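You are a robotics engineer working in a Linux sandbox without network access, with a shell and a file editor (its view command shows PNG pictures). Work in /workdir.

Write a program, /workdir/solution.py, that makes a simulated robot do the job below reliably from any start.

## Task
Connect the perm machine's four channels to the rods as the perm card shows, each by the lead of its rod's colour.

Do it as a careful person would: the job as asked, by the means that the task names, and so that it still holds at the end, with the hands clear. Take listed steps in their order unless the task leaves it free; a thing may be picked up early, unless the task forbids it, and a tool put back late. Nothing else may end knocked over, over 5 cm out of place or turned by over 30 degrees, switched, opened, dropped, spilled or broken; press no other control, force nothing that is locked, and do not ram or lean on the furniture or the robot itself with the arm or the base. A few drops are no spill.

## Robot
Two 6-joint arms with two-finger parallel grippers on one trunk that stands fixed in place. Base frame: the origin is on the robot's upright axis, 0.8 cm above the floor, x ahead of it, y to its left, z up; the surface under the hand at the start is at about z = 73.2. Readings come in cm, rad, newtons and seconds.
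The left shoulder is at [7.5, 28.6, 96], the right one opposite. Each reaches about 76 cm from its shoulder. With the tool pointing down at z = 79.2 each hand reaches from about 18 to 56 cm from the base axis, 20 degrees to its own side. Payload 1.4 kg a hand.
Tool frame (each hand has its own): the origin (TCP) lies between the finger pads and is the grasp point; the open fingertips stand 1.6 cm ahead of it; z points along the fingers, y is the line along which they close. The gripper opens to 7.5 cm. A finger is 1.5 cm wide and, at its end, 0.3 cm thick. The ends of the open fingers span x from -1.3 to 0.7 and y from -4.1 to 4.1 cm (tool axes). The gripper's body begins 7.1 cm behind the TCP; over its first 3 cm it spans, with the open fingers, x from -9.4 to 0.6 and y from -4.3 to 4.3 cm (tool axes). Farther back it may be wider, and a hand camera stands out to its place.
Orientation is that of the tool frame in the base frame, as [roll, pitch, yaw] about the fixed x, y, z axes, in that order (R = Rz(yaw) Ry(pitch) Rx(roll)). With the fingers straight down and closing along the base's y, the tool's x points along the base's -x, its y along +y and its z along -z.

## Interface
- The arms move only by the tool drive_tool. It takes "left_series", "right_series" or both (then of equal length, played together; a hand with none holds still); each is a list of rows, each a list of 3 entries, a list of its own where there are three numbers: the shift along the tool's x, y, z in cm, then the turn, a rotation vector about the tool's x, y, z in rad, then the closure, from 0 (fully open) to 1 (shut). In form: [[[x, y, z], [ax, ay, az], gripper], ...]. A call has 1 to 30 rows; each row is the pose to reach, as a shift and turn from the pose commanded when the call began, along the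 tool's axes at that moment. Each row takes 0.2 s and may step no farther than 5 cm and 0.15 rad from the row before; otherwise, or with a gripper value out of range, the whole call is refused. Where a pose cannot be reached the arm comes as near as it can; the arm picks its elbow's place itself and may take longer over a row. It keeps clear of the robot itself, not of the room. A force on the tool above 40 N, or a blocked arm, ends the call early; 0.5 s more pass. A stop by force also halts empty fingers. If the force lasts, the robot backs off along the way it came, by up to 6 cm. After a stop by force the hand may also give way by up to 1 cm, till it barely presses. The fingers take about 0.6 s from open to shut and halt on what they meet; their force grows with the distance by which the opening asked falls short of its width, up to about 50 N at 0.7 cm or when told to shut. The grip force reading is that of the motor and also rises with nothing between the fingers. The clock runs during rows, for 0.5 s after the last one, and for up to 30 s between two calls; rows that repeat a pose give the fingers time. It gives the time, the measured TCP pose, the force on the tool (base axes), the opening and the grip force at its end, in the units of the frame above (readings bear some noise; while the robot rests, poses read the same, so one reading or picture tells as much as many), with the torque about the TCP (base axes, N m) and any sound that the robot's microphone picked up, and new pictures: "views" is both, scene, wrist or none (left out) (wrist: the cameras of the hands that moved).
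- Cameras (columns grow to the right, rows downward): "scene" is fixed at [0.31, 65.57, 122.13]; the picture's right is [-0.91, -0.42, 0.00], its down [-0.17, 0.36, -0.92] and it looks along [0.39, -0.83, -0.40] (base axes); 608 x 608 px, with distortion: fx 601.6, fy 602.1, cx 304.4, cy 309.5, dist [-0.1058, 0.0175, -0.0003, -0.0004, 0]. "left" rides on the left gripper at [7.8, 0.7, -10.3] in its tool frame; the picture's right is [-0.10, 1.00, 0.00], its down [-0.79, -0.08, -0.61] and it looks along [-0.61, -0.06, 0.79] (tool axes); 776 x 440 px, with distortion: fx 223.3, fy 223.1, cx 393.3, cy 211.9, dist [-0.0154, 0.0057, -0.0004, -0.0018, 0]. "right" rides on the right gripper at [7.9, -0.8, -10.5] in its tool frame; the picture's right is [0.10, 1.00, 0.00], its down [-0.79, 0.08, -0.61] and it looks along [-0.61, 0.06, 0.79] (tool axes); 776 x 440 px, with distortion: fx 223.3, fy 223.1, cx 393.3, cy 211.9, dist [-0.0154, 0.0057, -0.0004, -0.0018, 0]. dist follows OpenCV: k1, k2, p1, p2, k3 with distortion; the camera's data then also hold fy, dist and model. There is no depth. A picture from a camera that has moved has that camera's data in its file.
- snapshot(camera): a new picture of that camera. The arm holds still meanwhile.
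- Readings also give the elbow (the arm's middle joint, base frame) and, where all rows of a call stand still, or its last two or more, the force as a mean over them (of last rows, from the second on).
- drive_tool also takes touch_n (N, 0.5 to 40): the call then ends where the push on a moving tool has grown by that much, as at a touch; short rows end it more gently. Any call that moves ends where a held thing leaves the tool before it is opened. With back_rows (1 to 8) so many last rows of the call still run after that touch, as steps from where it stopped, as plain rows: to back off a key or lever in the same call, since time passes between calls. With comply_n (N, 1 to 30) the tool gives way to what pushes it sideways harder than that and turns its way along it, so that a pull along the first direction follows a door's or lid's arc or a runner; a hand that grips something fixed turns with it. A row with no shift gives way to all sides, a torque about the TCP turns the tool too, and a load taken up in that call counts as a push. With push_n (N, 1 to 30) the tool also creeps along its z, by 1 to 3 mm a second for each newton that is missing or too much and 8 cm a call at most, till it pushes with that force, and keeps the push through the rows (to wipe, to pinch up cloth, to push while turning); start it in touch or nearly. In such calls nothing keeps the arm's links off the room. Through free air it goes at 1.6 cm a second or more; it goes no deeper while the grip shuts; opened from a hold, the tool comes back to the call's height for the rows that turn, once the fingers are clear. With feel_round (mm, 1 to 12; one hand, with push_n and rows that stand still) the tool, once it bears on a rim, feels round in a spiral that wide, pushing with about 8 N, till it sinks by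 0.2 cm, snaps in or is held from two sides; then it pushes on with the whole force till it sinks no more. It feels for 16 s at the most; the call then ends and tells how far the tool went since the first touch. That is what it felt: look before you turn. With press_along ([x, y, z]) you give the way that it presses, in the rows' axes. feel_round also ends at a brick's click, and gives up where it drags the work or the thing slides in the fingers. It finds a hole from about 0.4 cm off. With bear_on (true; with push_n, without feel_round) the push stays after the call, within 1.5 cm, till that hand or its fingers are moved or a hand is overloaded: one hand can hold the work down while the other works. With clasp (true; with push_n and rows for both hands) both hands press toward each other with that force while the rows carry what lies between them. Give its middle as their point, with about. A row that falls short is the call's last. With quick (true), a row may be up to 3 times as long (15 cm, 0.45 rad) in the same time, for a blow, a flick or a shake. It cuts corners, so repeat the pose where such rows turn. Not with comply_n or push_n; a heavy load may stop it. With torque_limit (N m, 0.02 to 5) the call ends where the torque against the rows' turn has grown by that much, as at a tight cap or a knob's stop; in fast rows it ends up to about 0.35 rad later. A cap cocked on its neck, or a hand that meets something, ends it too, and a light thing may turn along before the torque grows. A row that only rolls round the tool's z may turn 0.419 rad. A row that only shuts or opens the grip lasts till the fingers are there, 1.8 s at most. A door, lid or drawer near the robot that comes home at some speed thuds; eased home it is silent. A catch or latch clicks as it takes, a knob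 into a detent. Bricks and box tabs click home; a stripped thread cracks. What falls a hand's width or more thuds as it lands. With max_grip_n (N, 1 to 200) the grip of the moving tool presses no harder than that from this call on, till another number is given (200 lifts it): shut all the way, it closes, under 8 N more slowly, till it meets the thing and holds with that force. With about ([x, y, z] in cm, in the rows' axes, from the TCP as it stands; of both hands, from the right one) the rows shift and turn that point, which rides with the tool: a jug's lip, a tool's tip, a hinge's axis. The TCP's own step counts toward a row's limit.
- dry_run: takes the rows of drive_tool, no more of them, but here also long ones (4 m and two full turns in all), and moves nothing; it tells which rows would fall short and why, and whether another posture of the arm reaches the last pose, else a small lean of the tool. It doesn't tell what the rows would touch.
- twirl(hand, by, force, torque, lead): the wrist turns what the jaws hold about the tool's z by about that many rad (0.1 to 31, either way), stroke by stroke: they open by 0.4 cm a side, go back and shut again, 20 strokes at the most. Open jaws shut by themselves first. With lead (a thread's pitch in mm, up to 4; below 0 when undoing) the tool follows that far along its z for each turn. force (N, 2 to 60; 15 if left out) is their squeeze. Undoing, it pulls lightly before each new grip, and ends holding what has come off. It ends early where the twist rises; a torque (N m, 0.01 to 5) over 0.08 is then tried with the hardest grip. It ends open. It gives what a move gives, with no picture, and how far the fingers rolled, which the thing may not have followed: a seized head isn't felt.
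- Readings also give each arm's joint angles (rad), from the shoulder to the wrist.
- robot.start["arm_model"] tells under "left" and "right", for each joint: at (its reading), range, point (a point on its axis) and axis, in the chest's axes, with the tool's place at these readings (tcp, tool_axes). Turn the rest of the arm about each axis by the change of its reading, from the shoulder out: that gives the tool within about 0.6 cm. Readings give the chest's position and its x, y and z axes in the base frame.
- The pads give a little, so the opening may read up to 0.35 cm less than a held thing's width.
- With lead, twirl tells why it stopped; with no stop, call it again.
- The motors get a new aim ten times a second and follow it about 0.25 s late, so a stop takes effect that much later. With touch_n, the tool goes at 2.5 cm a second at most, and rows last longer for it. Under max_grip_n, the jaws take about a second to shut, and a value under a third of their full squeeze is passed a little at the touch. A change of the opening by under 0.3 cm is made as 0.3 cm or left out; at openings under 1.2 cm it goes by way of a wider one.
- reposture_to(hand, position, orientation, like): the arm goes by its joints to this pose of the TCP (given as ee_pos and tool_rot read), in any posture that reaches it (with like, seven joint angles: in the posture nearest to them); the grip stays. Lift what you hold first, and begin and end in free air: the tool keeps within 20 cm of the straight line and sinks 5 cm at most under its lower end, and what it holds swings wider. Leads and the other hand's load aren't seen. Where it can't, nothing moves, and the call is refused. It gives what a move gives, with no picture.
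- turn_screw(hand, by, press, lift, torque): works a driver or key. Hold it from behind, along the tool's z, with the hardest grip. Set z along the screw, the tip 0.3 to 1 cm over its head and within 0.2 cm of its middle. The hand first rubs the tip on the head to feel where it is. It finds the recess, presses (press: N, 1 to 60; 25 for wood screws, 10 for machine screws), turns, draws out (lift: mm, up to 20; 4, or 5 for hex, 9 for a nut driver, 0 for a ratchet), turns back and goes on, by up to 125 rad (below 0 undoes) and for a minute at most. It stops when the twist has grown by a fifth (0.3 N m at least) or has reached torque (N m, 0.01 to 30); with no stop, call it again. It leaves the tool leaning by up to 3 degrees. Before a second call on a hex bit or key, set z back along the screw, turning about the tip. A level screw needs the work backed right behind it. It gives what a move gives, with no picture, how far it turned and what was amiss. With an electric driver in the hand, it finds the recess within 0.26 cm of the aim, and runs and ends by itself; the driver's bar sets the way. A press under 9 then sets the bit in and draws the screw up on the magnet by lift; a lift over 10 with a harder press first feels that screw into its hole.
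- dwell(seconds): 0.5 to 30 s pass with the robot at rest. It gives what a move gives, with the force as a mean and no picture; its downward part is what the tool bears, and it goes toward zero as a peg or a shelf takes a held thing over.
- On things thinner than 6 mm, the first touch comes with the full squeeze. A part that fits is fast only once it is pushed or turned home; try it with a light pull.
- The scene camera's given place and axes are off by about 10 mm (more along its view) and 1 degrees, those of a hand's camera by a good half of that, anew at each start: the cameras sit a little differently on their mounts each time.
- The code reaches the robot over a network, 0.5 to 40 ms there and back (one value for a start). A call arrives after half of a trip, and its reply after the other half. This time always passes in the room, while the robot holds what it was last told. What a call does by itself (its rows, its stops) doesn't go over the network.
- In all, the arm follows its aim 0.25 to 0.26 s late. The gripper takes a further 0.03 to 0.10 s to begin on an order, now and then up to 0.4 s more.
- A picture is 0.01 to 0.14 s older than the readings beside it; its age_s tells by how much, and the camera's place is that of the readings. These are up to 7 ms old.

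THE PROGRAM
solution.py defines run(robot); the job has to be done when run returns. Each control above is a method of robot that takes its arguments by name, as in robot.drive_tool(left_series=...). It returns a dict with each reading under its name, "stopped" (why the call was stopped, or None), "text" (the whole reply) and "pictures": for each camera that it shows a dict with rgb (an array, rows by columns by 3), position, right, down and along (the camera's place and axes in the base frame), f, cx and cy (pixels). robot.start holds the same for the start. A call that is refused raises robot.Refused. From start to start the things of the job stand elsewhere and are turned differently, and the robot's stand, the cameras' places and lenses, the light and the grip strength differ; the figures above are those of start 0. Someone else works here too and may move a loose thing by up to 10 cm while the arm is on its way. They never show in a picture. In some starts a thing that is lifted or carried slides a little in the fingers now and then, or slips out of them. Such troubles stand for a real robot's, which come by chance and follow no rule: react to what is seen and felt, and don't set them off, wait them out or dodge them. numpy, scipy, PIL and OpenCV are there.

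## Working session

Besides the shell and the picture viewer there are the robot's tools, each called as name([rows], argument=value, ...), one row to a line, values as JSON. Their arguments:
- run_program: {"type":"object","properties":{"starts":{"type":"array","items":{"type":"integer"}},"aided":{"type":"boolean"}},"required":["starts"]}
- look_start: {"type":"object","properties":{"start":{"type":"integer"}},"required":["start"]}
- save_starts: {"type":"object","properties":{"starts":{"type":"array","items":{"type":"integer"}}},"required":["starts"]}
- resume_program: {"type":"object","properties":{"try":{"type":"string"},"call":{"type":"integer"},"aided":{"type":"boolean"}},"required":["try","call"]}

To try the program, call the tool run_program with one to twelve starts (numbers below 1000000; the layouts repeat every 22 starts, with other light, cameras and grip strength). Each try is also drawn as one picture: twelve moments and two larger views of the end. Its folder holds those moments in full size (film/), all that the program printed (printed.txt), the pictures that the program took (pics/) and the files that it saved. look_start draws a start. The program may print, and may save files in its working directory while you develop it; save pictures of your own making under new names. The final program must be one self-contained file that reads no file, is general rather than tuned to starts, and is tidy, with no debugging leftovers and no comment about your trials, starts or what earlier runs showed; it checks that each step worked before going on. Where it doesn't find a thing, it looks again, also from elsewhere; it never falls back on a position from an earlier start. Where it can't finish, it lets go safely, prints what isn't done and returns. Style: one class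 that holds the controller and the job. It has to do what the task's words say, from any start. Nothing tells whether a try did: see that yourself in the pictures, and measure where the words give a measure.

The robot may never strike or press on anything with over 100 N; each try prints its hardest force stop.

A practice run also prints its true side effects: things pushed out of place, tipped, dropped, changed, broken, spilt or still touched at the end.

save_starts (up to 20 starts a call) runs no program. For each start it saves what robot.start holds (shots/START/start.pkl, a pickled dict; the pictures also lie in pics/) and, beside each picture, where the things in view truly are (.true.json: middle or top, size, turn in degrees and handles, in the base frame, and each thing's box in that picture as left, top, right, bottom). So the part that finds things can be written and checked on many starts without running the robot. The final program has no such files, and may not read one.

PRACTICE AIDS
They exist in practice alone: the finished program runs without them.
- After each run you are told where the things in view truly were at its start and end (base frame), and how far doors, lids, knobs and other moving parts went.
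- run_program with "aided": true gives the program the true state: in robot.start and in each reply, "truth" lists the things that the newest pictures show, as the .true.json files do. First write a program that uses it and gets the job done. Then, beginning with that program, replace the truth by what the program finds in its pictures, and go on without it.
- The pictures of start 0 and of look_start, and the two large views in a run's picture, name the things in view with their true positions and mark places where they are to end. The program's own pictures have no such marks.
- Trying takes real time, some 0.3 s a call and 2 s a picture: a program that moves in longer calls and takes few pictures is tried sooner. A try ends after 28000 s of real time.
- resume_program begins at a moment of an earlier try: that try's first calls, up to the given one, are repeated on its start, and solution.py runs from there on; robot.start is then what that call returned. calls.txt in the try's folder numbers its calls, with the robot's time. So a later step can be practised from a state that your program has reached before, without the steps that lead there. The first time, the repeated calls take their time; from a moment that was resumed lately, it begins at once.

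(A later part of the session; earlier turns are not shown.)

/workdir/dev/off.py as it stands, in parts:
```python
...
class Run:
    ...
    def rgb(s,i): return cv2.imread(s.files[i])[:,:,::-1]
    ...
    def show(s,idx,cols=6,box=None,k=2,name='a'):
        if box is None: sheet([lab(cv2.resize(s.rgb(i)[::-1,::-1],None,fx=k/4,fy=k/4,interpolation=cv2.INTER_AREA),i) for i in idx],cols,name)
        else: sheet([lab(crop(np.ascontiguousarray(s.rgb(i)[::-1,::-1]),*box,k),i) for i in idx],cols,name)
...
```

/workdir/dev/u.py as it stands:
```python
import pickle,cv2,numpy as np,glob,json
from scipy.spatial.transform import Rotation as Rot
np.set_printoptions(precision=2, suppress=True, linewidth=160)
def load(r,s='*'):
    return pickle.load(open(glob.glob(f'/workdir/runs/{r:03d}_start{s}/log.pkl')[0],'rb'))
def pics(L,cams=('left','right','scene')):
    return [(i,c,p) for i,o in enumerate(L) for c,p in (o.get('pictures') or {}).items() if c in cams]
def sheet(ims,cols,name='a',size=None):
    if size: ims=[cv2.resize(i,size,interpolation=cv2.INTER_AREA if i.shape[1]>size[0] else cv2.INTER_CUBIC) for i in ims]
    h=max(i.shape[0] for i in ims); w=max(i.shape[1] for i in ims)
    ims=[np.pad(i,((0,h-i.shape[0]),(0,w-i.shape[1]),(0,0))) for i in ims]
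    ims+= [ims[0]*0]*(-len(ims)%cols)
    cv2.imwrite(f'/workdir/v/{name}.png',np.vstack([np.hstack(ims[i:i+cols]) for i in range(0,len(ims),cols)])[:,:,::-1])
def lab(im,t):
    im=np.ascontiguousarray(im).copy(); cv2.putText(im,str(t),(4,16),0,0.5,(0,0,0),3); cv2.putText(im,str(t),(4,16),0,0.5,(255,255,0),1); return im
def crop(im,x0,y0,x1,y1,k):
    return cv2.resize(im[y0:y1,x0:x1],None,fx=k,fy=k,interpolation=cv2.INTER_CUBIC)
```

```bash
cd /workdir/runs/038_start353; grep -nE "STEP|TROUBLE|STOP|NOTE|towed|cord|REFIT" notes.txt | cut -c1-230 | head -120
```

```text
4:[c32 p14 71s] STEP ('green', 'right', (0, True, 0, 0)) ('holder', 0) 0.81 [ 46.11 -20.49  73.38] (array([ 42.  , -22.64,  73.41]), -60)
14:[c55 p19 116s] STEP ('yellow', 'right', (45, False, 0, 0)) ('machine', 2) 2.00 [37.22  6.67 73.44] None
43:[c90 p30 176s] STEP ('green', 'right', (45, False, 0, 0)) ('machine', 1) 1.23 [34.59 22.27 73.44] None
81:[c135 p45 247s] STEP ('blue', 'right', (45, False, 0, 0)) ('machine', 0) 0.90 [30.7  19.1  73.43] None
110:[c169 p56 306s] STEP ('green', 'right', (0, False, 0, 0)) ('holder', 0) 2.12 [ 42.55 -26.87  73.43] (array([ 40.  , -18.73,  73.48]), -80)
119:[c189 p61 342s] STEP ('green', 'left', (45, False, 0, 0)) ('holder', 0) 1.44 [ 40.14 -18.85  73.45] None
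157:[c244 p80 451s] STEP ('yellow', 'right', (0, False, 0, 0)) ('holder', 3) 0.90 [ 49.06 -28.97  73.48] (array([ 44.  , -30.79,  73.48]), -40)
166:[c263 p85 486s] STEP ('blue', 'right', (45, False, 0, 0)) ('holder', 2) 0.83 [ 37.94 -24.9   73.67] None
170:[c267 p87 496s] TROUBLE the plug doesn't show between the fingers
181:[c282 p93 527s] STEP ('red', 'right', (45, False, 0, 0)) ('machine', 3) 1.25 [25.16 22.24 73.55] None
214:[c317 p104 588s] STEP ('red', 'right', (45, False, 0, 0)) ('holder', 1) 0.35 [ 34.38 -28.07  73.52] None
261:[c365 p120 662s] STEP ('blue', 'right', (45, False, 0, 0)) ('holder', 2) 1.59 [ 37.96 -24.72  73.67] None
268:[c378 p123 683s] REFIT 31 0.59 0.33 [-0.25 -0.03 -1.92  0.01  0.78  0.  ] 1.26
271:[c383 p125 693s] REFIT 38 0.93 0.48 [ 0.09 -0.02 -1.59  0.    0.59  0.  ] 1.26
273:[c385 p126 695s] REFIT 54 0.76 0.59 [ 0.12 -0.03 -1.68  0.    0.48  0.  ] 1.26
275:[c387 p127 697s] REFIT 39 0.70 0.50 [ 0.14 -0.05 -1.67  0.    0.58  0.  ] 1.26
328:[c450 p152 801s] STEP ('yellow', 'left', [20, False]) ('holder', 3) -2.24 [32.73 -8.14 74.52] None
329:[c450 p152 801s] NOTE tow
330:[c452 p153 806s] cord [ 0.15 -0.25  0.  ]
331:[c454 p154 808s] cord [0.08 0.1  0.  ]
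333:[c460 p155 816s] cord width 0.00 
334:[c460 p155 816s] TROUBLE the fingers didn't shut on the cord alone
345:[c484 p165 871s] STEP ('yellow', 'left', [40, False]) ('holder', 3) -1.95 [32.67 -7.13 74.52] None
346:[c484 p165 871s] NOTE tow
347:[c486 p166 877s] cord [ 0.19  0.23 -0.  ]
348:[c488 p167 879s] cord [ 0.24 -0.34 -0.  ]
350:[c494 p168 887s] cord width 0.00 
351:[c494 p168 887s] TROUBLE the fingers didn't shut on the cord alone
362:[c518 p178 943s] STEP ('yellow', 'right', [20, True]) ('holder', 3) -1.89 [32.34 -7.7  74.52] None
363:[c518 p178 943s] NOTE tow
364:[c521 p179 957s] cord [ 0.37  0.38 -0.  ]
365:[c523 p180 959s] cord [ 0.08  0.1  -0.  ]
367:[c529 p181 966s] cord width 0.00 
368:[c529 p181 966s] TROUBLE the fingers didn't shut on the cord alone
379:[c552 p191 1017s] STEP ('yellow', 'right', [0, True]) ('holder', 3) -1.65 [32.26 -7.84 74.52] None
380:[c552 p191 1017s] NOTE tow
381:[c555 p192 1031s] cord [0.26 0.01 0.  ]
382:[c557 p193 1033s] cord [ 0.04 -0.    0.  ]
384:[c563 p194 1040s] cord width 0.00 
385:[c563 p194 1040s] TROUBLE the fingers didn't shut on the cord alone
396:[c586 p204 1090s] STEP ('yellow', 'right', [40, True]) ('holder', 3) -1.65 [32.27 -7.54 74.53] None
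397:[c586 p204 1090s] NOTE tow
398:[c589 p205 1104s] cord [ 0.45 -0.08  0.  ]
399:[c591 p206 1106s] cord [ 0.18 -0.04  0.  ]
401:[c597 p207 1113s] cord width 0.15 
402:[c599 p208 1115s] towed 0.15 [0.1, 0.4, -2.7] 
403:[c601 p209 1120s] towed 0.15 [-3.5, -4.0, -2.1] 
404:[c602 p209 1124s] STOP stopped in row 12 (right hand): the held thing left the tool; the commanded pose is now the measured one []
405:[c602 p209 1124s] TROUBLE its cord can't be hauled along
416:[c626 p219 1176s] STEP ('yellow', 'left', [20, False]) ('holder', 3) -0.27 [ 35.41 -11.2   74.53] None
417:[c626 p219 1176s] NOTE tow
418:[c628 p220 1180s] cord [-0.17  0.07  0.  ]
419:[c630 p221 1182s] cord [-0.37  0.26  0.  ]
421:[c636 p222 1190s] cord width 0.22 
422:[c638 p223 1192s] towed 0.22 [0.2, 1.6, -2.7] 
423:[c640 p224 1197s] towed 0.18 [2.5, -7.9, -9.2] 
424:[c642 p225 1202s] towed 0.18 [-5.6, 9.5, 3.0] 
426:[c650 p228 1219s] NOTE raised yellow [ 47.62 -21.62  75.48] [-88.87 -15.26  -0.  ] 0.00 2
427:[c650 p228 1219s] NOTE raised yellow [ 46.88 -21.54  75.79] [-89.22 -23.8    0.  ] 0.00 2
428:[c652 p229 1226s] NOTE raised yellow [ 47.71 -21.63  75.8 ] [-88.49 -26.08   0.  ] 0.00 2
429:[c652 p229 1226s] NOTE raised yellow [ 47.62 -21.98  75.23] [-88.77 -16.71  -0.  ] 0.00 2
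430:[c654 p230 1232s] NOTE raised yellow [ 46.4  -20.05  77.14] [-87.57 -25.92  -0.  ] 0.00 3
431:[c657 p231 1241s] NOTE raised yellow [ 46.17 -19.89  77.1 ] [-87.69 -23.67   0.  ] 0.00 3
432:[c667 p236 1268s] NOTE raised yellow [ 46.56 -20.55  76.96] [ -3.6  -27.71   0.  ] 0.00 5
434:[c667 p236 1268s] STEP ('yellow', 'left', [40, False]) ('holder', 3) 15.07 [ 42.55 -10.45  73.84] None
435:[c667 p236 1268s] NOTE tow
436:[c671 p237 1286s] cord [-1.63  0.46  0.  ]
437:[c673 p238 1289s] cord [ 0.54 -0.14  0.  ]
439:[c679 p239 1296s] cord width 0.26 
440:[c681 p240 1298s] towed 0.26 [1.6, -0.6, -4.1] 
441:[c683 p241 1301s] towed 0.26 [10.7, -8.4, -6.7] 
442:[c685 p242 1303s] towed 0.26 [6.2, -1.3, 1.3] 
444:[c693 p245 1318s] NOTE raised yellow [ 44.42 -21.28  75.88] [-47.49  24.05  -0.  ] 0.00 2
445:[c693 p245 1318s] NOTE raised yellow [ 49.02 -16.18  73.51] [156.77 -25.66   0.  ] 0.00 2
446:[c693 p245 1318s] NOTE raised yellow [ 43.36 -18.58  78.05] [-48.23 -22.51   0.  ] 0.00 3
447:[c693 p245 1318s] NOTE raised yellow [ 43.16 -18.29  77.5 ] [-38.19 -24.56   0.  ] 0.00 3
448:[c693 p245 1318s] NOTE raised yellow [ 44.66 -21.53  75.41] [-90.07 -19.4    0.  ] 0.00 2
449:[c695 p246 1327s] NOTE raised yellow [ 44.51 -20.8   76.22] [-45.    22.92   0.  ] 0.00 2
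450:[c695 p246 1327s] NOTE raised yellow [ 43.24 -18.46  78.05] [-48.42 -22.31   0.  ] 0.00 3
451:[c695 p246 1327s] NOTE raised yellow [ 43.54 -18.54  77.45] [-43.1  -21.16   0.  ] 0.00 3
452:[c695 p246 1327s] NOTE raised yellow [ 44.79 -21.79  75.11] [-90.76 -18.75  -0.  ] 0.00 2
453:[c697 p247 1334s] NOTE raised yellow [ 43.56 -19.87  77.07] [-90.49 -21.85   0.  ] 0.00 3
454:[c697 p247 1334s] NOTE raised yellow [ 43.56 -18.72  77.76] [-58.12 -13.96   0.  ] 0.00 4
455:[c697 p247 1334s] NOTE raised yellow [ 43.11 -18.28  77.48] [-39.18 -23.55   0.  ] 0.00 4
456:[c697 p247 1334s] NOTE raised yellow [ 43.64 -19.37  77.3 ] [-93.72   0.     0.  ] 0.00 3
457:[c697 p247 1334s] NOTE raised yellow [ 44.08 -19.65  77.85] [ 96.77 -18.65  -0.  ] 0.71 3
459:[c697 p247 1334s] STEP ('yellow', 'right', (0, True, 0, 0)) ('holder', 3) 2.18 [ 44.08 -19.65  77.85] (array([ 36.  , -20.74,  73.52]), 80)
467:[c714 p250 1368s] STOP stopped in row 3 (right hand): the held thing left the tool; the commanded pose is now the measured one []
469:[c714 p250 1368s] TROUBLE the fingers didn't shut on the plug alone
480:[c753 p267 1465s] STEP ('yellow', 'left', [20, True]) ('holder', 3) 15.07 [37.57 -8.41 73.85] None
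481:[c753 p267 1465s] NOTE tow
482:[c757 p268 1480s] cord [ 1.71 -0.98 -0.  ]
483:[c759 p269 1482s] cord [-0.12 -0.03 -0.  ]
485:[c760 p269 1485s] TROUBLE something is in the hand's way
495:[c785 p280 1539s] NOTE raised yellow [ 32.88 -10.21  76.86] [50.31 27.7   0.  ] 0.00 3
497:[c789 p282 1550s] STEP ('yellow', 'left', [40, True]) ('holder', 3) 14.77 [37.84 -8.81 74.56] None
498:[c789 p282 1550s] NOTE tow
499:[c793 p283 1565s] cord [-0.49  0.58 -0.  ]
500:[c795 p284 1568s] cord [-0.38 -0.02 -0.  ]
503:[c803 p285 1587s] cord width 0.33 
504:[c805 p286 1589s] towed 0.33 [0.7, 1.8, -3.2] 
505:[c807 p287 1592s] towed 0.37 [4.8, 7.9, -0.5] 
506:[c808 p287 1593s] STOP None ['left hand out of reach, approached as far as the arm can']
507:[c809 p288 1593s] towed 0.37 [5.2, 1.6, 1.6] 
509:[c811 p288 1597s] NOTE relax [ 0.03 -0.04  0.03 -0.    0.02  0.  ]
511:[c829 p296 1636s] STEP ('yellow', 'right', [20, True]) ('holder', 3) 0.17 [36.1  -9.53 74.57] None
512:[c829 p296 1636s] NOTE tow
513:[c831 p297 1642s] cord [-0.81  0.2   0.  ]
514:[c833 p298 1644s] cord [-0.09  0.1   0.  ]
516:[c839 p299 1650s] cord width 0.22 
517:[c841 p300 1652s] towed 0.22 [-0.1, 0.7, -4.1] 
518:[c843 p301 1658s] towed 0.22 [-8.3, -9.3, -10.5] 
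519:[c845 p302 1663s] towed 0.22 [0.3, 1.4, 4.1] 
521:[c853 p305 1680s] NOTE raised yellow [ 37.21 -16.07  75.2 ] [-104.74   21.59    0.  ] 0.00 3
522:[c853 p305 1680s] NOTE raised yellow [ 37.37 -15.36  75.67] [-36.73   0.     0.  ] 0.00 3
523:[c855 p306 1686s] NOTE raised yellow [ 35.3  -15.21  77.95] [ 66.88 -26.69  -0.  ] 0.00 3
524:[c855 p306 1686s] NOTE raised yellow [ 36.18 -15.97  77.41] [ 50.56 -22.15   0.  ] 0.00 2
525:[c855 p306 1686s] NOTE raised yellow [ 37.16 -15.17  76.09] [-89.87  45.4   -0.  ] 0.00 4
526:[c855 p306 1686s] NOTE raised yellow [ 37.14 -15.43  75.46] [-90.95  40.83   0.  ] 0.00 4
527:[c857 p307 1694s] NOTE raised yellow [ 35.86 -15.46  77.59] [ 67.5  -22.92   0.  ] 0.00 4
```

```bash
cd /workdir/dev; sed -n 318,329p ../runs/038_start353/notes.txt | cut -c1-250; python -c "
from off import *
r=Run(38,353); r.show([80,85,104,120,145,146,147,148,149,150,151,152],3,k=2.5)"
```

```text
[c426 p143 752s] held 38 0.75 0.75 [ 0.15 -0.04 -1.67 -0.    0.58  0.  ] 1.26
[c426 p143 752s] pursue [0.92]
[c426 p143 752s] gauge [ 0.67 -0.02  0.2 ] unit [ 50.57 -17.11  -0.19] [8.21 0.11 0.07] F [-5.5, -1.2, -2.3]
[c426 p143 752s] press 12
[c427 p143 755s] SOUND {'heard': 'snap'}
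[c428 p144 755s] held 37 0.75 0.75 [ 0.15 -0.03 -1.67 -0.    0.58  0.  ] 1.26
[c428 p144 755s] pursue [0.93]
[c428 p144 755s] gauge [ 1.01 -0.02  0.22] unit [ 50.51 -17.11  -0.28] [7.95 0.39 0.25] F [-10.1, 0.3, -2.6]
[c433 p144 763s] MARK step
[c450 p152 801s] scan 8  ['machine']
[c450 p152 801s] STEP ('yellow', 'left', [20, False]) ('holder', 3) -2.24 [32.73 -8.14 74.52] None
[c450 p152 801s] NOTE tow
```

View /workdir/v/a.png

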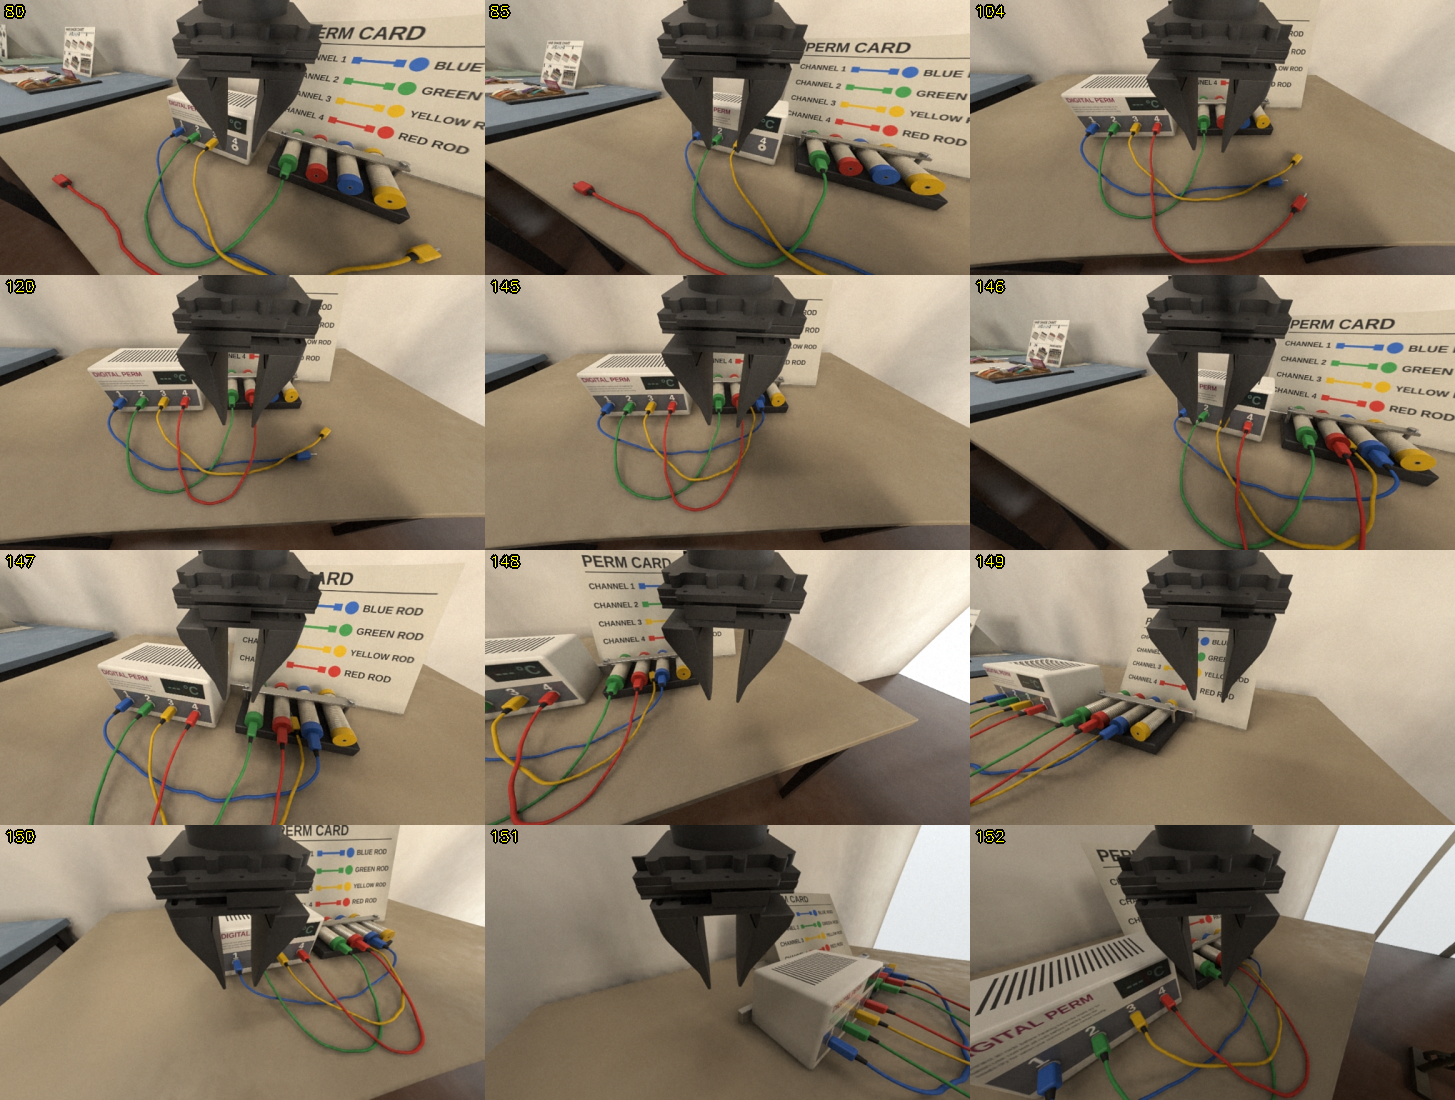

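```bash
cd /workdir/src; cat 40_leads.py 50_survey.py
```

```text
    def pursue(self, shot, unit, guesses):
        """Find a unit that a hand pushes; the first guess is where it stood, the second where it would be taken."""
        results = []
        for pose in guesses:
            self.assume_pose(unit, pose, PUSHED_SPREAD)
            results.append(self.fit(shot, unit, radii=WIDE_SEARCH))
            if results[-1].match > .85:
                break
        self.note("pursue", np.array([r.match for r in results]))  #D
        if self.accept(max(results, key=lambda result: result.match), .55):
            return True
        self.assume_pose(unit, guesses[1], PUSHED_SPREAD)
        return self.track_unit(shot, unit)

    def read_card(self, shot):
        """The colours of the dots in the card's four lines, from the top, if they all show."""
        if "holder" not in self.known:
            return None
        y, z = np.meshgrid(np.arange(32, -32, -.2), np.arange(30, -4, -.2))
        pixels = self.project(shot, self.camera(shot, "holder"), np.stack([22 + .45 * z, y, z], -1))
        clear = sample(self.clear_view(shot, units=True), pixels)
        marks = []
        for colour in COLOURS:
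            inked = np.uint8(sample(shot.masks[colour], pixels) * clear > .4)
            _, _, sizes, middles = cv2.connectedComponentsWithStats(cv2.erode(inked, np.ones((5, 5), np.uint8)))
            marks.append(middles[1:][np.argsort(-sizes[1:, 4])[:4]])
        for choice in itertools.product(*marks):
            order = np.argsort([middle[1] for middle in choice])
            steps = np.diff(np.array(choice)[order], axis=0)
            across, down = steps.mean(0)
            if 12 < down < 32 and abs(across) < .6 * down and norm(steps - steps.mean(0)).max() < .25 * down:
                return [COLOURS[i] for i in order]
        return None

    # ------------------------------------------------------------------ leads

    def thickness(self, shot, points):
        """How deep, in cm, points lie in a patch of the current colour; below 0 where they don't show."""
        camera = self.camera(shot)
        pixels = self.project(shot, camera, points)
        depth = (points - camera[0]) @ camera[1][:, 2]
        bridge = cv2.getStructuringElement(cv2.MORPH_ELLIPSE, (9, 9))
        mask = cv2.morphologyEx(np.uint8(shot.masks[self.colour]), cv2.MORPH_CLOSE, bridge)
        inside = np.maximum(sample(cv2.distanceTransform(mask, cv2.DIST_L2, 5), pixels) - .4, 0)
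        steep = (camera[0] - points)[..., 2] > .25 * norm(camera[0] - points)
        shown = (sample(self.clear_view(shot, units=True), pixels) > .5) & steep & (depth > 0)
        return np.where(shown, inside * depth / shot.focal[0], -1)

    def spot_plugs(self, shot, colours):
        """The patches in a shot that may be plugs; those that aren't plainly lying ones have no quality."""
        points = TABLE_GRID + (self.state[TABLE] + PLUG_HALF[2]) * UP
        plugs = []
        for self.colour in colours:
            thickness = self.thickness(shot, points)
            labels, count = ndimage.label(thickness > .42)
            for label in range(1, min(count, 15) + 1):
                blob = labels == label
                if .5 < thickness[blob].max() < 1.9:
                    pose, quality = self.measure_plug(shot, np.average(points[blob], 0, thickness[blob] - .4))
                    plugs.append(SimpleNamespace(colour=self.colour, pose=pose, quality=quality, shot=shot))
        return plugs

    def fit_plug(self, shot, pose, turns, radius, attitudes=ATTITUDES):
        """Fit a plug near a pose, starting from the best of these turns about the upright.

        A twisted or raised cord may keep the plug from lying flat.
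        """
        raised = pose[0][2] > self.state[TABLE] + PLUG_HALF[2] + .5
        spread, near, results = RAISED_SPREAD if raised else LYING_SPREAD, np.arange(-radius, radius + .01, .2), []
        for pitch, roll in attitudes:
            origin, guesses = pose[0].copy(), []
            posed = (pose if raised else level(pose))[1] @ axes_of(0, pitch, roll)
            if not raised:
                origin[2] = self.state[TABLE] - (PLUG_BODY @ posed[2]).min()
            for axes in (axes_of(yaw) @ posed for yaw in turns):
                self.assume_pose("plug", (origin, axes), spread)
                shift, score = self.best_shift(shot, "plug", lattice(near, near, [0]) @ axes, 2)
                guesses.append((score, (origin + axes @ shift, axes)))
            self.assume_pose("plug", max(guesses, key=lambda guess: guess[0])[1], spread)
            results.append(self.fit(shot, "plug", radii=(3, 3, 2, 2)))
            results[-1].match -= .06 * (pitch != 0) + .06 * (roll != 0)
            if results[-1].match > .82:
                break
        return max(results, key=lambda result: result.match)

    def measure_plug(self, shot, middle):
        """The pose of a lying plug whose body shows about here, and how well it shows."""
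        nothing = (middle, np.eye(3)), 0.
        if self.fit_plug(shot, nothing[0], np.arange(12) * np.pi / 12, .8, ATTITUDES[:1]).match < .4:
            return nothing
        middle, axes = self.pose("plug")
        ends = [self.cord_end(shot, (middle, axes @ axes_of(half))) for half in (0, np.pi)]
        result = self.fit_plug(shot, (middle, axes), np.pi * np.argmax(ends) + np.array([-.2, 0, .2]), .4)
        if result.match < .72 or result.surprise > 25 or max(ends) < .6:
            return nothing
        camera = self.camera(shot, "plug", result.state)
        axis = self.project(shot, camera, lattice(np.linspace(-3, 3, 9), [0], [0]))
        filled = self.filled(shot, camera)
        if sample(self.clear_view(shot), axis).min() < .5 or filled < .35:
            return nothing
        quality = result.match * filled * min(1, .3 + abs(ends[0] - ends[1])) / norm(camera[0])
        return level(self.pose("plug", result.state)), quality

    def filled(self, shot, camera):
        """How much of a plug's body has its colour, for a camera in the plug's frame."""
        body = lattice(np.linspace(-1, 1, 6), (-.4, 0, .4), (-.4, 0, .4))
        return sample(shot.masks[self.colour], self.project(shot, camera, body)).mean()

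    def cord_end(self, shot, pose):
        """How much the back of a plug in this pose looks like a dark boot with a cord."""
        camera = compose(invert(pose), self.camera(shot))
        boot = self.project(shot, camera, lattice((-1.9, -2.1, -2.3), (-.15, 0, .15), [.1]))
        body = self.project(shot, camera, lattice((-.8, 0, .8), [0], [0]))
        dark = 1 - sample(shot.rgb, boot).max(1).mean() / (sample(shot.rgb, body).max(1).mean() + 1)
        cord = self.project(shot, camera, lattice((-2.8, -3.2, -3.6), np.linspace(-.4, .4, 7), [-.1]))
        return np.clip(dark, -.2, .6) * 2 + sample(shot.masks[self.colour], cord).reshape(3, -1).max(1).mean()

    def cross_check(self, plug, shots):
        """Follow the line of sight to a plug in the other shots: it may be none, or hang over a cord."""
        self.colour = plug.colour
        sight = self.camera(plug.shot)[0] - plug.pose[0]
        line = plug.pose[0] + np.arange(0, 6, .15)[:, None] * sight / sight[2]
        thickness = np.array([self.thickness(shot, line) for shot in shots])
        votes = np.where(thickness < 0, 0, np.minimum(thickness, .8) - .25).sum(0)
        best = votes.argmax()
        witnesses = [shot for shot, row in zip(shots, thickness) if row[best] > .3]
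        if plug.quality and votes[0] > max(0, votes[best] - .12 * len(witnesses)):
            return
        plug.quality = 0.
        known = any(old.colour == plug.colour and norm(old.pose[0] - line[best]) < 2 for old in self.loose)
        if known or self.clearance(line[[best]]) < .3:
            return
        if votes[best] > self.glimpses.get(plug.colour, [0])[0]:
            self.glimpses[plug.colour] = votes[best], line[best]
        if len(witnesses) > 1 and votes[best] > .5:
            witnesses.sort(key=lambda shot: norm(self.camera(shot)[0] - line[best]))
            plug.pose, plug.quality = self.measure_raised_plug(witnesses[:4], line[best])
            self.note("NOTE raised", plug.colour, plug.pose[0], np.degrees(Rotation.from_matrix(plug.pose[1]).as_euler("ZYX")), plug.quality * 100, len(witnesses))  #D

    def measure_raised_plug(self, shots, middle):
        """The pose of a plug in any attitude whose body several shots show here, and how well it shows."""
        def score(axes):
            self.assume_pose("plug", (middle, axes), RAISED_SPREAD)
            return sum(self.best_shift(shot, "plug", lattice(*[(-.3, 0, .3)] * 3), 2)[1]
                       + .2 * self.cord_end(shot, (middle, axes)) for shot in shots)

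        attitudes = lattice(np.arange(16) * np.pi / 8, (-.4, 0, .4, .8, 1.2))
        self.assume_pose("plug", (middle, max((axes_of(*angles) for angles in attitudes), key=score)), RAISED_SPREAD)
        saved, matches = (self.state.copy(), self.covariance.copy()), []
        for shot in shots * 2:
            self.loosen("plug", [.1, .1, .1, .03, .03, .03])
            result = self.fit(shot, "plug", radii=(4, 3, 2))
            matches.append(result.match * self.accept(result, .45))
        pose, match = unrolled(self.pose("plug")), np.sort(matches[len(shots):])[-2]
        self.state, self.covariance = saved
        return pose, match / 100 * (match > .6)

    def cord_pieces(self, shots, z):
        """Poses along the cord of the current colour, where it runs fairly straight at about this height."""
        points, votes = TABLE_GRID + z * UP, 0
        for shot in shots:
            thickness = self.thickness(shot, points)
            votes += np.where(thickness < 0, 0, np.where(ndimage.maximum_filter(thickness, 3) > 0, 1, -1))
        cord, pieces = points[votes > len(shots) / 5], []
        for point in cord[::len(cord) // 200 + 3]:
            near = cord[norm(cord - point) < 2]
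            if len(near) > 20 and all(norm(near.mean(0) - old[0]) > .6 for old in pieces):
                spread, ways = np.linalg.eigh(np.cov(near[:, :2].T))
                if spread[1] > 4 * spread[0]:
                    pieces.append((near.mean(0), axes_of(np.arctan2(ways[1, 1], ways[0, 1]))))
        return pieces

    def crowding(self, shots, pose):
        """The share of the shots that agree on another lead where the fingers would come down on a piece of cord."""
        sweep = place(pose, lattice(np.arange(-2, 2.1, .4), np.arange(-2, 2.1, .4), np.arange(-.4, 4, .4)))
        pixels = [self.project(shot, self.camera(shot), sweep) for shot in shots]
        return max(np.mean([sample(shot.masks[colour], at) for shot, at in zip(shots, pixels)], 0).max()
                   for colour in COLOURS if colour != self.colour)

    # ------------------------------------------------------------------ looking round

    def observe(self, hand):
        """Take a picture and bring the units' poses up to date with it."""
        shot = self.look(hand)
        shot.units = [unit for unit in UNITS if self.track_unit(shot, unit)]
        return shot

    def view(self, hand, frame, x, y, z, yaw, tilt):
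        """Observe from a place given in a frame, with angles in degrees; None if the hand can't get there."""
        pose = compose(frame, (np.array([x, y, z]), axes_of(*np.radians([yaw, -tilt]))))
        return self.observe(hand) if self.travel(hand, pose) else None

    def survey(self):
        """Find the units, read the card, and learn each arm's errors from several views."""
        table = self.state[TABLE] * UP, np.eye(3)
        for hand, own in zip(SIDE, UNITS):
            side, calibrated = SIDE[hand], False
            for x, y, z, tilt in ((31, 14, 17, 28), (31, 2, 17, 35), (31, 28, 17, 35), (30, 8, 22, 40)):
                shot = self.view(hand, table, x, side * y, z, 0, tilt)
                if shot:
                    calibrated = calibrated or self.calibrate_mount(shot)
                    seen = [unit for unit in UNITS if unit in shot.units or self.search_unit(shot, unit)]
                    if calibrated and own in seen:
                        break
            else:
                raise Trouble(f"the {hand} camera didn't find the {own}")
            self.arms[hand].closure = 1 - GRASP_OPENING / FULL_OPENING
            for x, y, z, yaw, tilt in ((-11, 0, 15, 0, 40), (-12, 9, 12, -25, 30), (-6, 0, 8, 0, 45),
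                                       (-13, -9, 14, 30, 38), (-12, -12, 10, 60, 40), (-15, -4, 14, 0, 12)):
                shot = self.view(hand, self.pose(own), x, side * y, z, side * yaw, tilt)
                if shot:
                    for unit in set(UNITS) - self.known:
                        self.search_unit(shot, unit)
                    self.card = self.card or self.read_card(shot)
        for y, yaw in ((-10, -15), (8, 25), (-14, 0), (14, 15)):
            shot = not self.card and self.view("right", self.pose("holder"), -8, y, 16, yaw, 50)
            if shot:
                self.card = self.read_card(shot)
        if not self.card:
            raise Trouble("the card couldn't be read")

    def bench(self):
        """The point on the table between the two units' fronts."""
        return (self.pose("machine")[0] + self.pose("holder")[0]) / 2

    def scan_views(self):
        """Shots of the table, one after another: before the units, beside them, then of what was only glimpsed."""
        first = min(self.at_work, default="left")
        other = OTHER[first]
        frame = self.bench() * [.5, 1, 1] + [9, 0, 0], np.eye(3)
        for hand, x, y, z, yaw, tilt in (
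                (first, 0, 8, 15, 0, 8), (first, 0, -6, 13, -25, 22), (first, 11, 4, 15, -15, 12),
                (first, 0, 26, 14, 15, 10), (first, 17, 33, 16, -20, 30), (other, 0, 20, 14, 0, 8),
                (other, 17, 33, 16, -20, 30), (other, 6, 2, 14, -30, 15)):
            yield self.view(hand, frame, x, y * SIDE[hand], z, yaw * SIDE[hand], tilt)
        for _, point in [self.glimpses[colour] for colour in self.lacking() if colour in self.glimpses][:2]:
            hand = "left" if point[1] > 0 else "right"
            for yaw, tilt in ((0, 30), (.6, 20), (-.6, 20)):
                yield self.view(hand, (point, axes_of(self.bearing(hand, point) + yaw)), -6, 0, 14, 0, tilt)

    def lacking(self):
        """The leads with a loose plug that hasn't been found."""
        return [colour for colour in self.card if len(self.ends(colour)) < len(self.open_sockets(colour))]

    def scan(self, least):
        """Look over the table from at least so many places, and on until the loose plugs are found."""
        wanted = [colour for colour in COLOURS if self.open_sockets(colour)]
        shots, sightings, covered = [], [], np.zeros(TABLE_GRID.shape[:2], bool)
        for number, shot in enumerate(self.scan_views(), 1):
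            if shot:
                shots.append(shot)
                sightings += self.spot_plugs(shot, wanted)
                pixels = self.project(shot, self.camera(shot), TABLE_GRID + (self.state[TABLE] + .3) * UP)
                covered |= sample(sum(shot.masks.values()) * self.clear_view(shot, units=True), pixels) > .4
            if number >= least:
                self.gather(sightings, shots)
                if not self.lacking():
                    break
        self.table_points += [plug.pose[0] for plug in self.loose if plug.quality > .01]
        self.cords = cv2.distanceTransform(np.uint8(~covered), cv2.DIST_L2, 5) * CELL
        self.note("scan", len(shots), " ".join(f"{p.colour[0]}({p.pose[0][0]:.1f},{p.pose[0][1]:.1f},{np.degrees(heading(p.pose)):.0f})" for p in self.loose), shot and shot.units)  #D
        return shots

    def gather(self, sightings, shots):
        """List the loose plugs, each by its best sighting."""
        self.loose, self.glimpses = [], {}
        for sighting in sorted(sightings, key=lambda plug: -plug.quality):
            plug = SimpleNamespace(**vars(sighting))
            if len(shots) > 2:
                self.cross_check(plug, shots)
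            del plug.shot
            if self.seen_close and same_plug(plug, self.seen_close):
                plug.pose = self.seen_close.pose
            if plug.quality and not any(same_plug(plug, old) for old in self.loose):
                self.loose.append(plug)

    def room(self, points):
        """How far points on the table lie from the nearest lead."""
        return sample(self.cords, (points[..., :2] - TABLE_GRID[0, 0, :2]) / CELL)

    def on_table(self, points):
        """How far points lie within the part of the table's top where things have been seen to rest."""
        borne = np.vstack(self.table_points + [place(self.pose(unit), self.unit_box(unit)) for unit in UNITS])
        edges = ConvexHull(np.vstack([borne[:, :2] + beside for beside in ((0, 0), (3, 15), (3, -15))])).equations
        return -(points[:, :2] @ edges[:, :2].T + edges[:, 2]).max(1)

    def before_units(self, points):
        """How far points lie before the front of the nearer unit."""
        machine, holder = (place(invert(self.pose(unit)), points) for unit in UNITS)
        return -np.where(norm(machine) < norm(holder), machine[..., 0], holder[..., 0])

    def plug_depth(self, shot, socket):
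        """How deep the pin of the right plug is in a socket; None if a shot doesn't show it there."""
        self.colour = self.colour_of(socket)
        seat, spread = self.socket_pose(socket, HOME_DEPTH), [.4, .1, .05, .03, .03, .2]
        self.assume_pose("plug", seat, spread)
        shift = self.best_shift(shot, "plug", lattice(np.arange(-1.1, .45, .1), [0], [0]), 2)[0]
        self.assume_pose("plug", shifted(seat, seat[1] @ shift), spread)
        result = self.fit(shot, "plug", radii=(3, 2, 2))
        filled = self.filled(shot, self.camera(shot, "plug"))
        self.note("depth", socket, result.count, result.match, filled, shift[0], place(invert(seat), self.pose("plug", getattr(result, "state", None))[0]))  #D
        if result.match < .45 or filled < .4:
            return None
        return HOME_DEPTH + place(invert(seat), self.pose("plug", result.state)[0])[0]

    def inspect(self):
        """See where the units stand, which sockets hold their plugs, and how deep."""
        for own, unit in zip(SIDE, UNITS):
            sockets, depths, looks = [(unit, index) for index in range(4)], {}, 0
            first = min(self.at_work, default=own)
            for hand, *view in ((first, -2, 0, 15, -15 * SIDE[first] * (first != own), 30), (own, -2, 3, 15, 0, 30),
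                                (own, -4, -6, 15, 25, 25), (own, -5, 6, 15, -25, 25), (own, -15, -4, 14, 0, 25)):
                shot = self.view(hand, level(self.pose(unit)), *view)
                if shot and self.refind_unit(shot, unit):
                    looks += 1
                    found = {socket: self.plug_depth(shot, socket) for socket in sockets if socket not in depths}
                    depths.update({socket: depth for socket, depth in found.items() if depth is not None})
                    if all(socket in depths for socket in sockets if socket in self.seated):
                        break
            if not looks:
                raise Trouble(f"the {unit} can't be found again")
            for socket in sockets * (looks > 1):
                self.seated.pop(socket, None)
            self.seated.update(depths)
```

```bash
cd /workdir/dev; cat u.py | head -40; python -c "
from off import *
r=Run(38,353)
def c(i,box,k): return lab(crop(np.ascontiguousarray(r.rgb(i)[::-1,::-1]),*box,k),i)
sheet([c(120,(400,200,560,340),3),c(121,(300,170,460,310),3),c(123,(230,140,550,420),1.5),c(124,(230,140,550,420),1.5),c(126,(230,140,550,420),1.5),c(147,(380,210,540,350),3)],3,'a')"
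```

```text
import pickle,cv2,numpy as np,glob,json
from scipy.spatial.transform import Rotation as Rot
np.set_printoptions(precision=2, suppress=True, linewidth=160)
def load(r,s='*'):
    return pickle.load(open(glob.glob(f'/workdir/runs/{r:03d}_start{s}/log.pkl')[0],'rb'))
def pics(L,cams=('left','right','scene')):
    return [(i,c,p) for i,o in enumerate(L) for c,p in (o.get('pictures') or {}).items() if c in cams]
def sheet(ims,cols,name='a',size=None):
    if size: ims=[cv2.resize(i,size,interpolation=cv2.INTER_AREA if i.shape[1]>size[0] else cv2.INTER_CUBIC) for i in ims]
    h=max(i.shape[0] for i in ims); w=max(i.shape[1] for i in ims)
    ims=[np.pad(i,((0,h-i.shape[0]),(0,w-i.shape[1]),(0,0))) for i in ims]
    ims+= [ims[0]*0]*(-len(ims)%cols)
    cv2.imwrite(f'/workdir/v/{name}.png',np.vstack([np.hstack(ims[i:i+cols]) for i in range(0,len(ims),cols)])[:,:,::-1])
def lab(im,t):
    im=np.ascontiguousarray(im).copy(); cv2.putText(im,str(t),(4,16),0,0.5,(0,0,0),3); cv2.putText(im,str(t),(4,16),0,0.5,(255,255,0),1); return im
def crop(im,x0,y0,x1,y1,k):
    return cv2.resize(im[y0:y1,x0:x1],None,fx=k,fy=k,interpolation=cv2.INTER_CUBIC)
```

View /workdir/v/a.png

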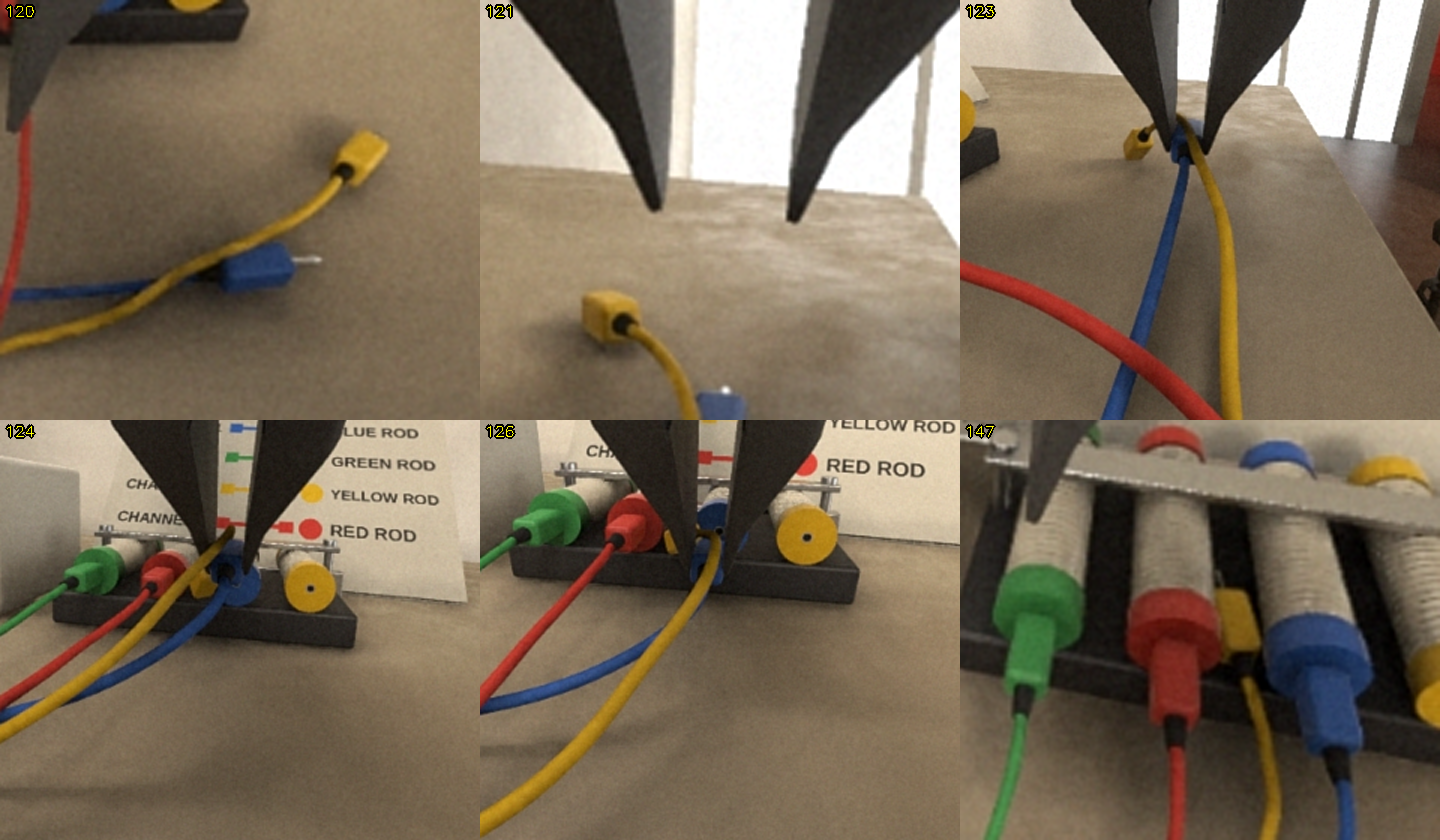

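```bash
cd /workdir/src; grep -n "def " 20_filter.py 30_pictures.py; sed -n '/def look/,/def outlines/p' 30_pictures.py | head -90
```

```text
20_filter.py:3:    def assume(self, name, values, spread):
20_filter.py:10:    def loosen(self, name, spread):
20_filter.py:13:    def assume_pose(self, name, pose, spread):
20_filter.py:17:    def pose(self, name, state=None):
20_filter.py:23:    def camera(self, shot, frame=None, state=None):
20_filter.py:32:    def sensitivity(self, shot, frame, state):
20_filter.py:46:    def correct(self, shot, frame, state, points, normals, offsets, weights):
20_filter.py:63:    def explain(self, shot, frame, points, pixels):
20_filter.py:72:    def fit(self, shot, frame, state=None, radii=(5, 4, 3, 2, 2)):
20_filter.py:89:    def accept(self, result, match=.65, surprise=40):
30_pictures.py:3:    def look(self, hand):
30_pictures.py:21:    def project(shot, camera, points):
30_pictures.py:31:    def colour_masks(rgb):
30_pictures.py:39:    def clear_view(self, shot, frame=None, state=None, units=False):
30_pictures.py:66:    def seat(index, gap=0.):
30_pictures.py:71:    def unit_box(unit):
30_pictures.py:74:    def solids(self, shot, frame, camera):
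30_pictures.py:79:        def end_on(point):
30_pictures.py:102:    def shapes(self, shot, frame, camera):
30_pictures.py:113:    def outlines(self, shot, frame, state):
30_pictures.py:136:    def find_edges(shot, pixels, normals, tones, radius):
30_pictures.py:149:    def best_shift(self, shot, frame, shifts, gap=2.5):
30_pictures.py:160:    def calibrate_mount(self, shot):
30_pictures.py:172:    def front_pattern(unit, scale):
30_pictures.py:188:    def search_unit(self, shot, unit):
30_pictures.py:223:    def track_unit(self, shot, unit):
    def look(self, hand):
        """A new picture, white-balanced on the grey gripper."""
        picture = self.robot.snapshot(camera=hand)["pictures"][hand]
        motors = self.motors(hand)
        shot = SimpleNamespace(
            hand=hand, angles=motors + self.droop(hand, motors), opening=self.opening(hand),
            rgb=np.asarray(picture["rgb"], np.float32), holding=self.holding == hand, backdrop=None,
            focal=np.array([picture["f"], picture.get("fy", picture["f"])]),
            centre=np.array([picture["cx"], picture["cy"]]), dist=np.array(picture.get("dist", np.zeros(5))))
        housing = lattice([-.6], np.linspace(-2.5, 2.5, 30), np.linspace(6.5, 8, 10))
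        grey = self.arms[hand].grey
        grey += sample(shot.rgb, self.project(shot, self.camera(shot, "hand"), housing)).mean(0)
        shot.rgb = shot.rgb * np.clip(grey.mean() / grey, .75, 1.35).astype(np.float32)
        shot.smooth = cv2.GaussianBlur(shot.rgb, (0, 0), 1.2)
        shot.masks = self.colour_masks(cv2.GaussianBlur(shot.rgb, (0, 0), .6))
        return shot

    @staticmethod
    def project(shot, camera, points):
        seen = (points - camera[0]) @ camera[1]
        depth = np.maximum(seen[..., 2], .3)
        x, y = seen[..., 0] / depth, seen[..., 1] / depth
        k1, k2, p1, p2, k3 = shot.dist
        square = np.minimum(x * x + y * y, 6)
        gain = 1 + square * (k1 + square * (k2 + square * k3)) + np.clip(2 * (p1 * y + p2 * x), -.1, .1)
        return np.stack([x * gain + p2 * square, y * gain + p1 * square], -1) * shot.focal + shot.centre

    @staticmethod
    def colour_masks(rgb):
        hue, strength, value = np.moveaxis(cv2.cvtColor(rgb, cv2.COLOR_RGB2HSV), -1, 0)
        masks = {"red": (strength > .52) & ((hue < 14) | (hue > 335)),
                 "yellow": (strength > .58) & (hue > 30) & (hue < 66),
                 "green": (strength > .33) & (hue > 85) & (hue < 165),
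                 "blue": (strength > .42) & (hue > 200) & (hue < 245)}
        return {colour: np.float32(mask & (value > 28)) for colour, mask in masks.items()}

    def clear_view(self, shot, frame=None, state=None, units=False):
        """Where the view of a thing isn't blocked by the hand, by plugs or by the units."""
        solids = []
        if frame != "hand":
            camera, half = self.camera(shot, "hand", state), shot.opening / 2
            wide = max(4.5, half + 2.3)
            solids += [(camera, lattice((-.7, 1.2), (-wide, wide), (5.2, 6))),
                       (camera, lattice((0, 6), (-4.5, 4.5), (6, 12)))]
            if frame != "held":
                finger = np.vstack([FINGER_EDGE, [(7, 0, 5.4), (-.6, 0, 5.4), (-.6, 0, 1)]]) + [0, half, 0]
                solids += [(camera, finger[part] * [1, side, 1]) for side in (1, -1)
                           for part in ([0, 1, 2, 6, 7, 8, 9], [2, 3, 4, 5, 6, 9])]
        if frame not in ("hand", "plug", "held"):
            cameras = [self.camera(shot, "held", state)] * shot.holding
            cameras += [compose(invert(self.seat(index)), self.camera(shot, unit, state))
                        for unit, index in self.seated]
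            solids += [(camera, part) for camera in cameras for part in (PLUG_BODY, PLUG_BOOT)]
        if units:
            solids += [(self.camera(shot, unit, state), self.unit_box(unit)) for unit in self.known]
        clear = np.ones(shot.rgb.shape[:2], np.uint8)
        for camera, points in solids:
            points = points[(points - camera[0]) @ camera[1][:, 2] > .5]
            if len(points) > 2:
                cv2.fillConvexPoly(clear, cv2.convexHull(np.int32(self.project(shot, camera, points).round())), 0)
        return cv2.erode(clear, np.ones((5, 5), np.uint8)).astype(np.float32)

    @staticmethod
    def seat(index, gap=0.):
        """The pose, in its unit, of a plug that lacks `gap` of being home."""
        return SOCKETS[index] - [PLUG_HALF[0] + gap, 0, 0], np.eye(3)

    @staticmethod
    def unit_box(unit):
        return lattice((0, UNIT_DEPTH), (-UNIT_WIDTH / 2, UNIT_WIDTH / 2), (0, UNIT_HEIGHT[unit]))

    def solids(self, shot, frame, camera):
        """A thing's parts as (points, tone inside, error of an edge in pixels, test for edges that count).

        Glossy faces lose their colour at a grazing angle, so of a part seen end on only the near end counts.
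        """
        def end_on(point):
            return (point - camera[0])[0] > .9 * norm(point - camera[0])

        if frame == "machine":
            return ([(disc(socket, RING_RADIUS), TONES["light"], .6, None) for socket in SOCKETS]
                    + [(lattice([0], *panel), TONES["dark"], .8, None) for panel in (BAND, DISPLAY)])
        if frame == "holder":
            return [(CAP + socket, TONES[colour], 1., (lambda x, y, z: x < .2) if end_on(socket) else None)
                    for socket, colour in zip(SOCKETS, self.rods)]
        tone, contrast = TONES[self.colour], np.subtract(TONES[self.colour], TONES["dark"])
        body = PLUG_BODY @ axes_of(0, 0, np.pi / 4 * (frame == "held" and shot.opening > EDGEWISE))
        if camera[0][0] > -.7 * norm(camera[0]):
            return [(body, tone, .9, None)]
        reach = -.9 if end_on(0) else 2
```

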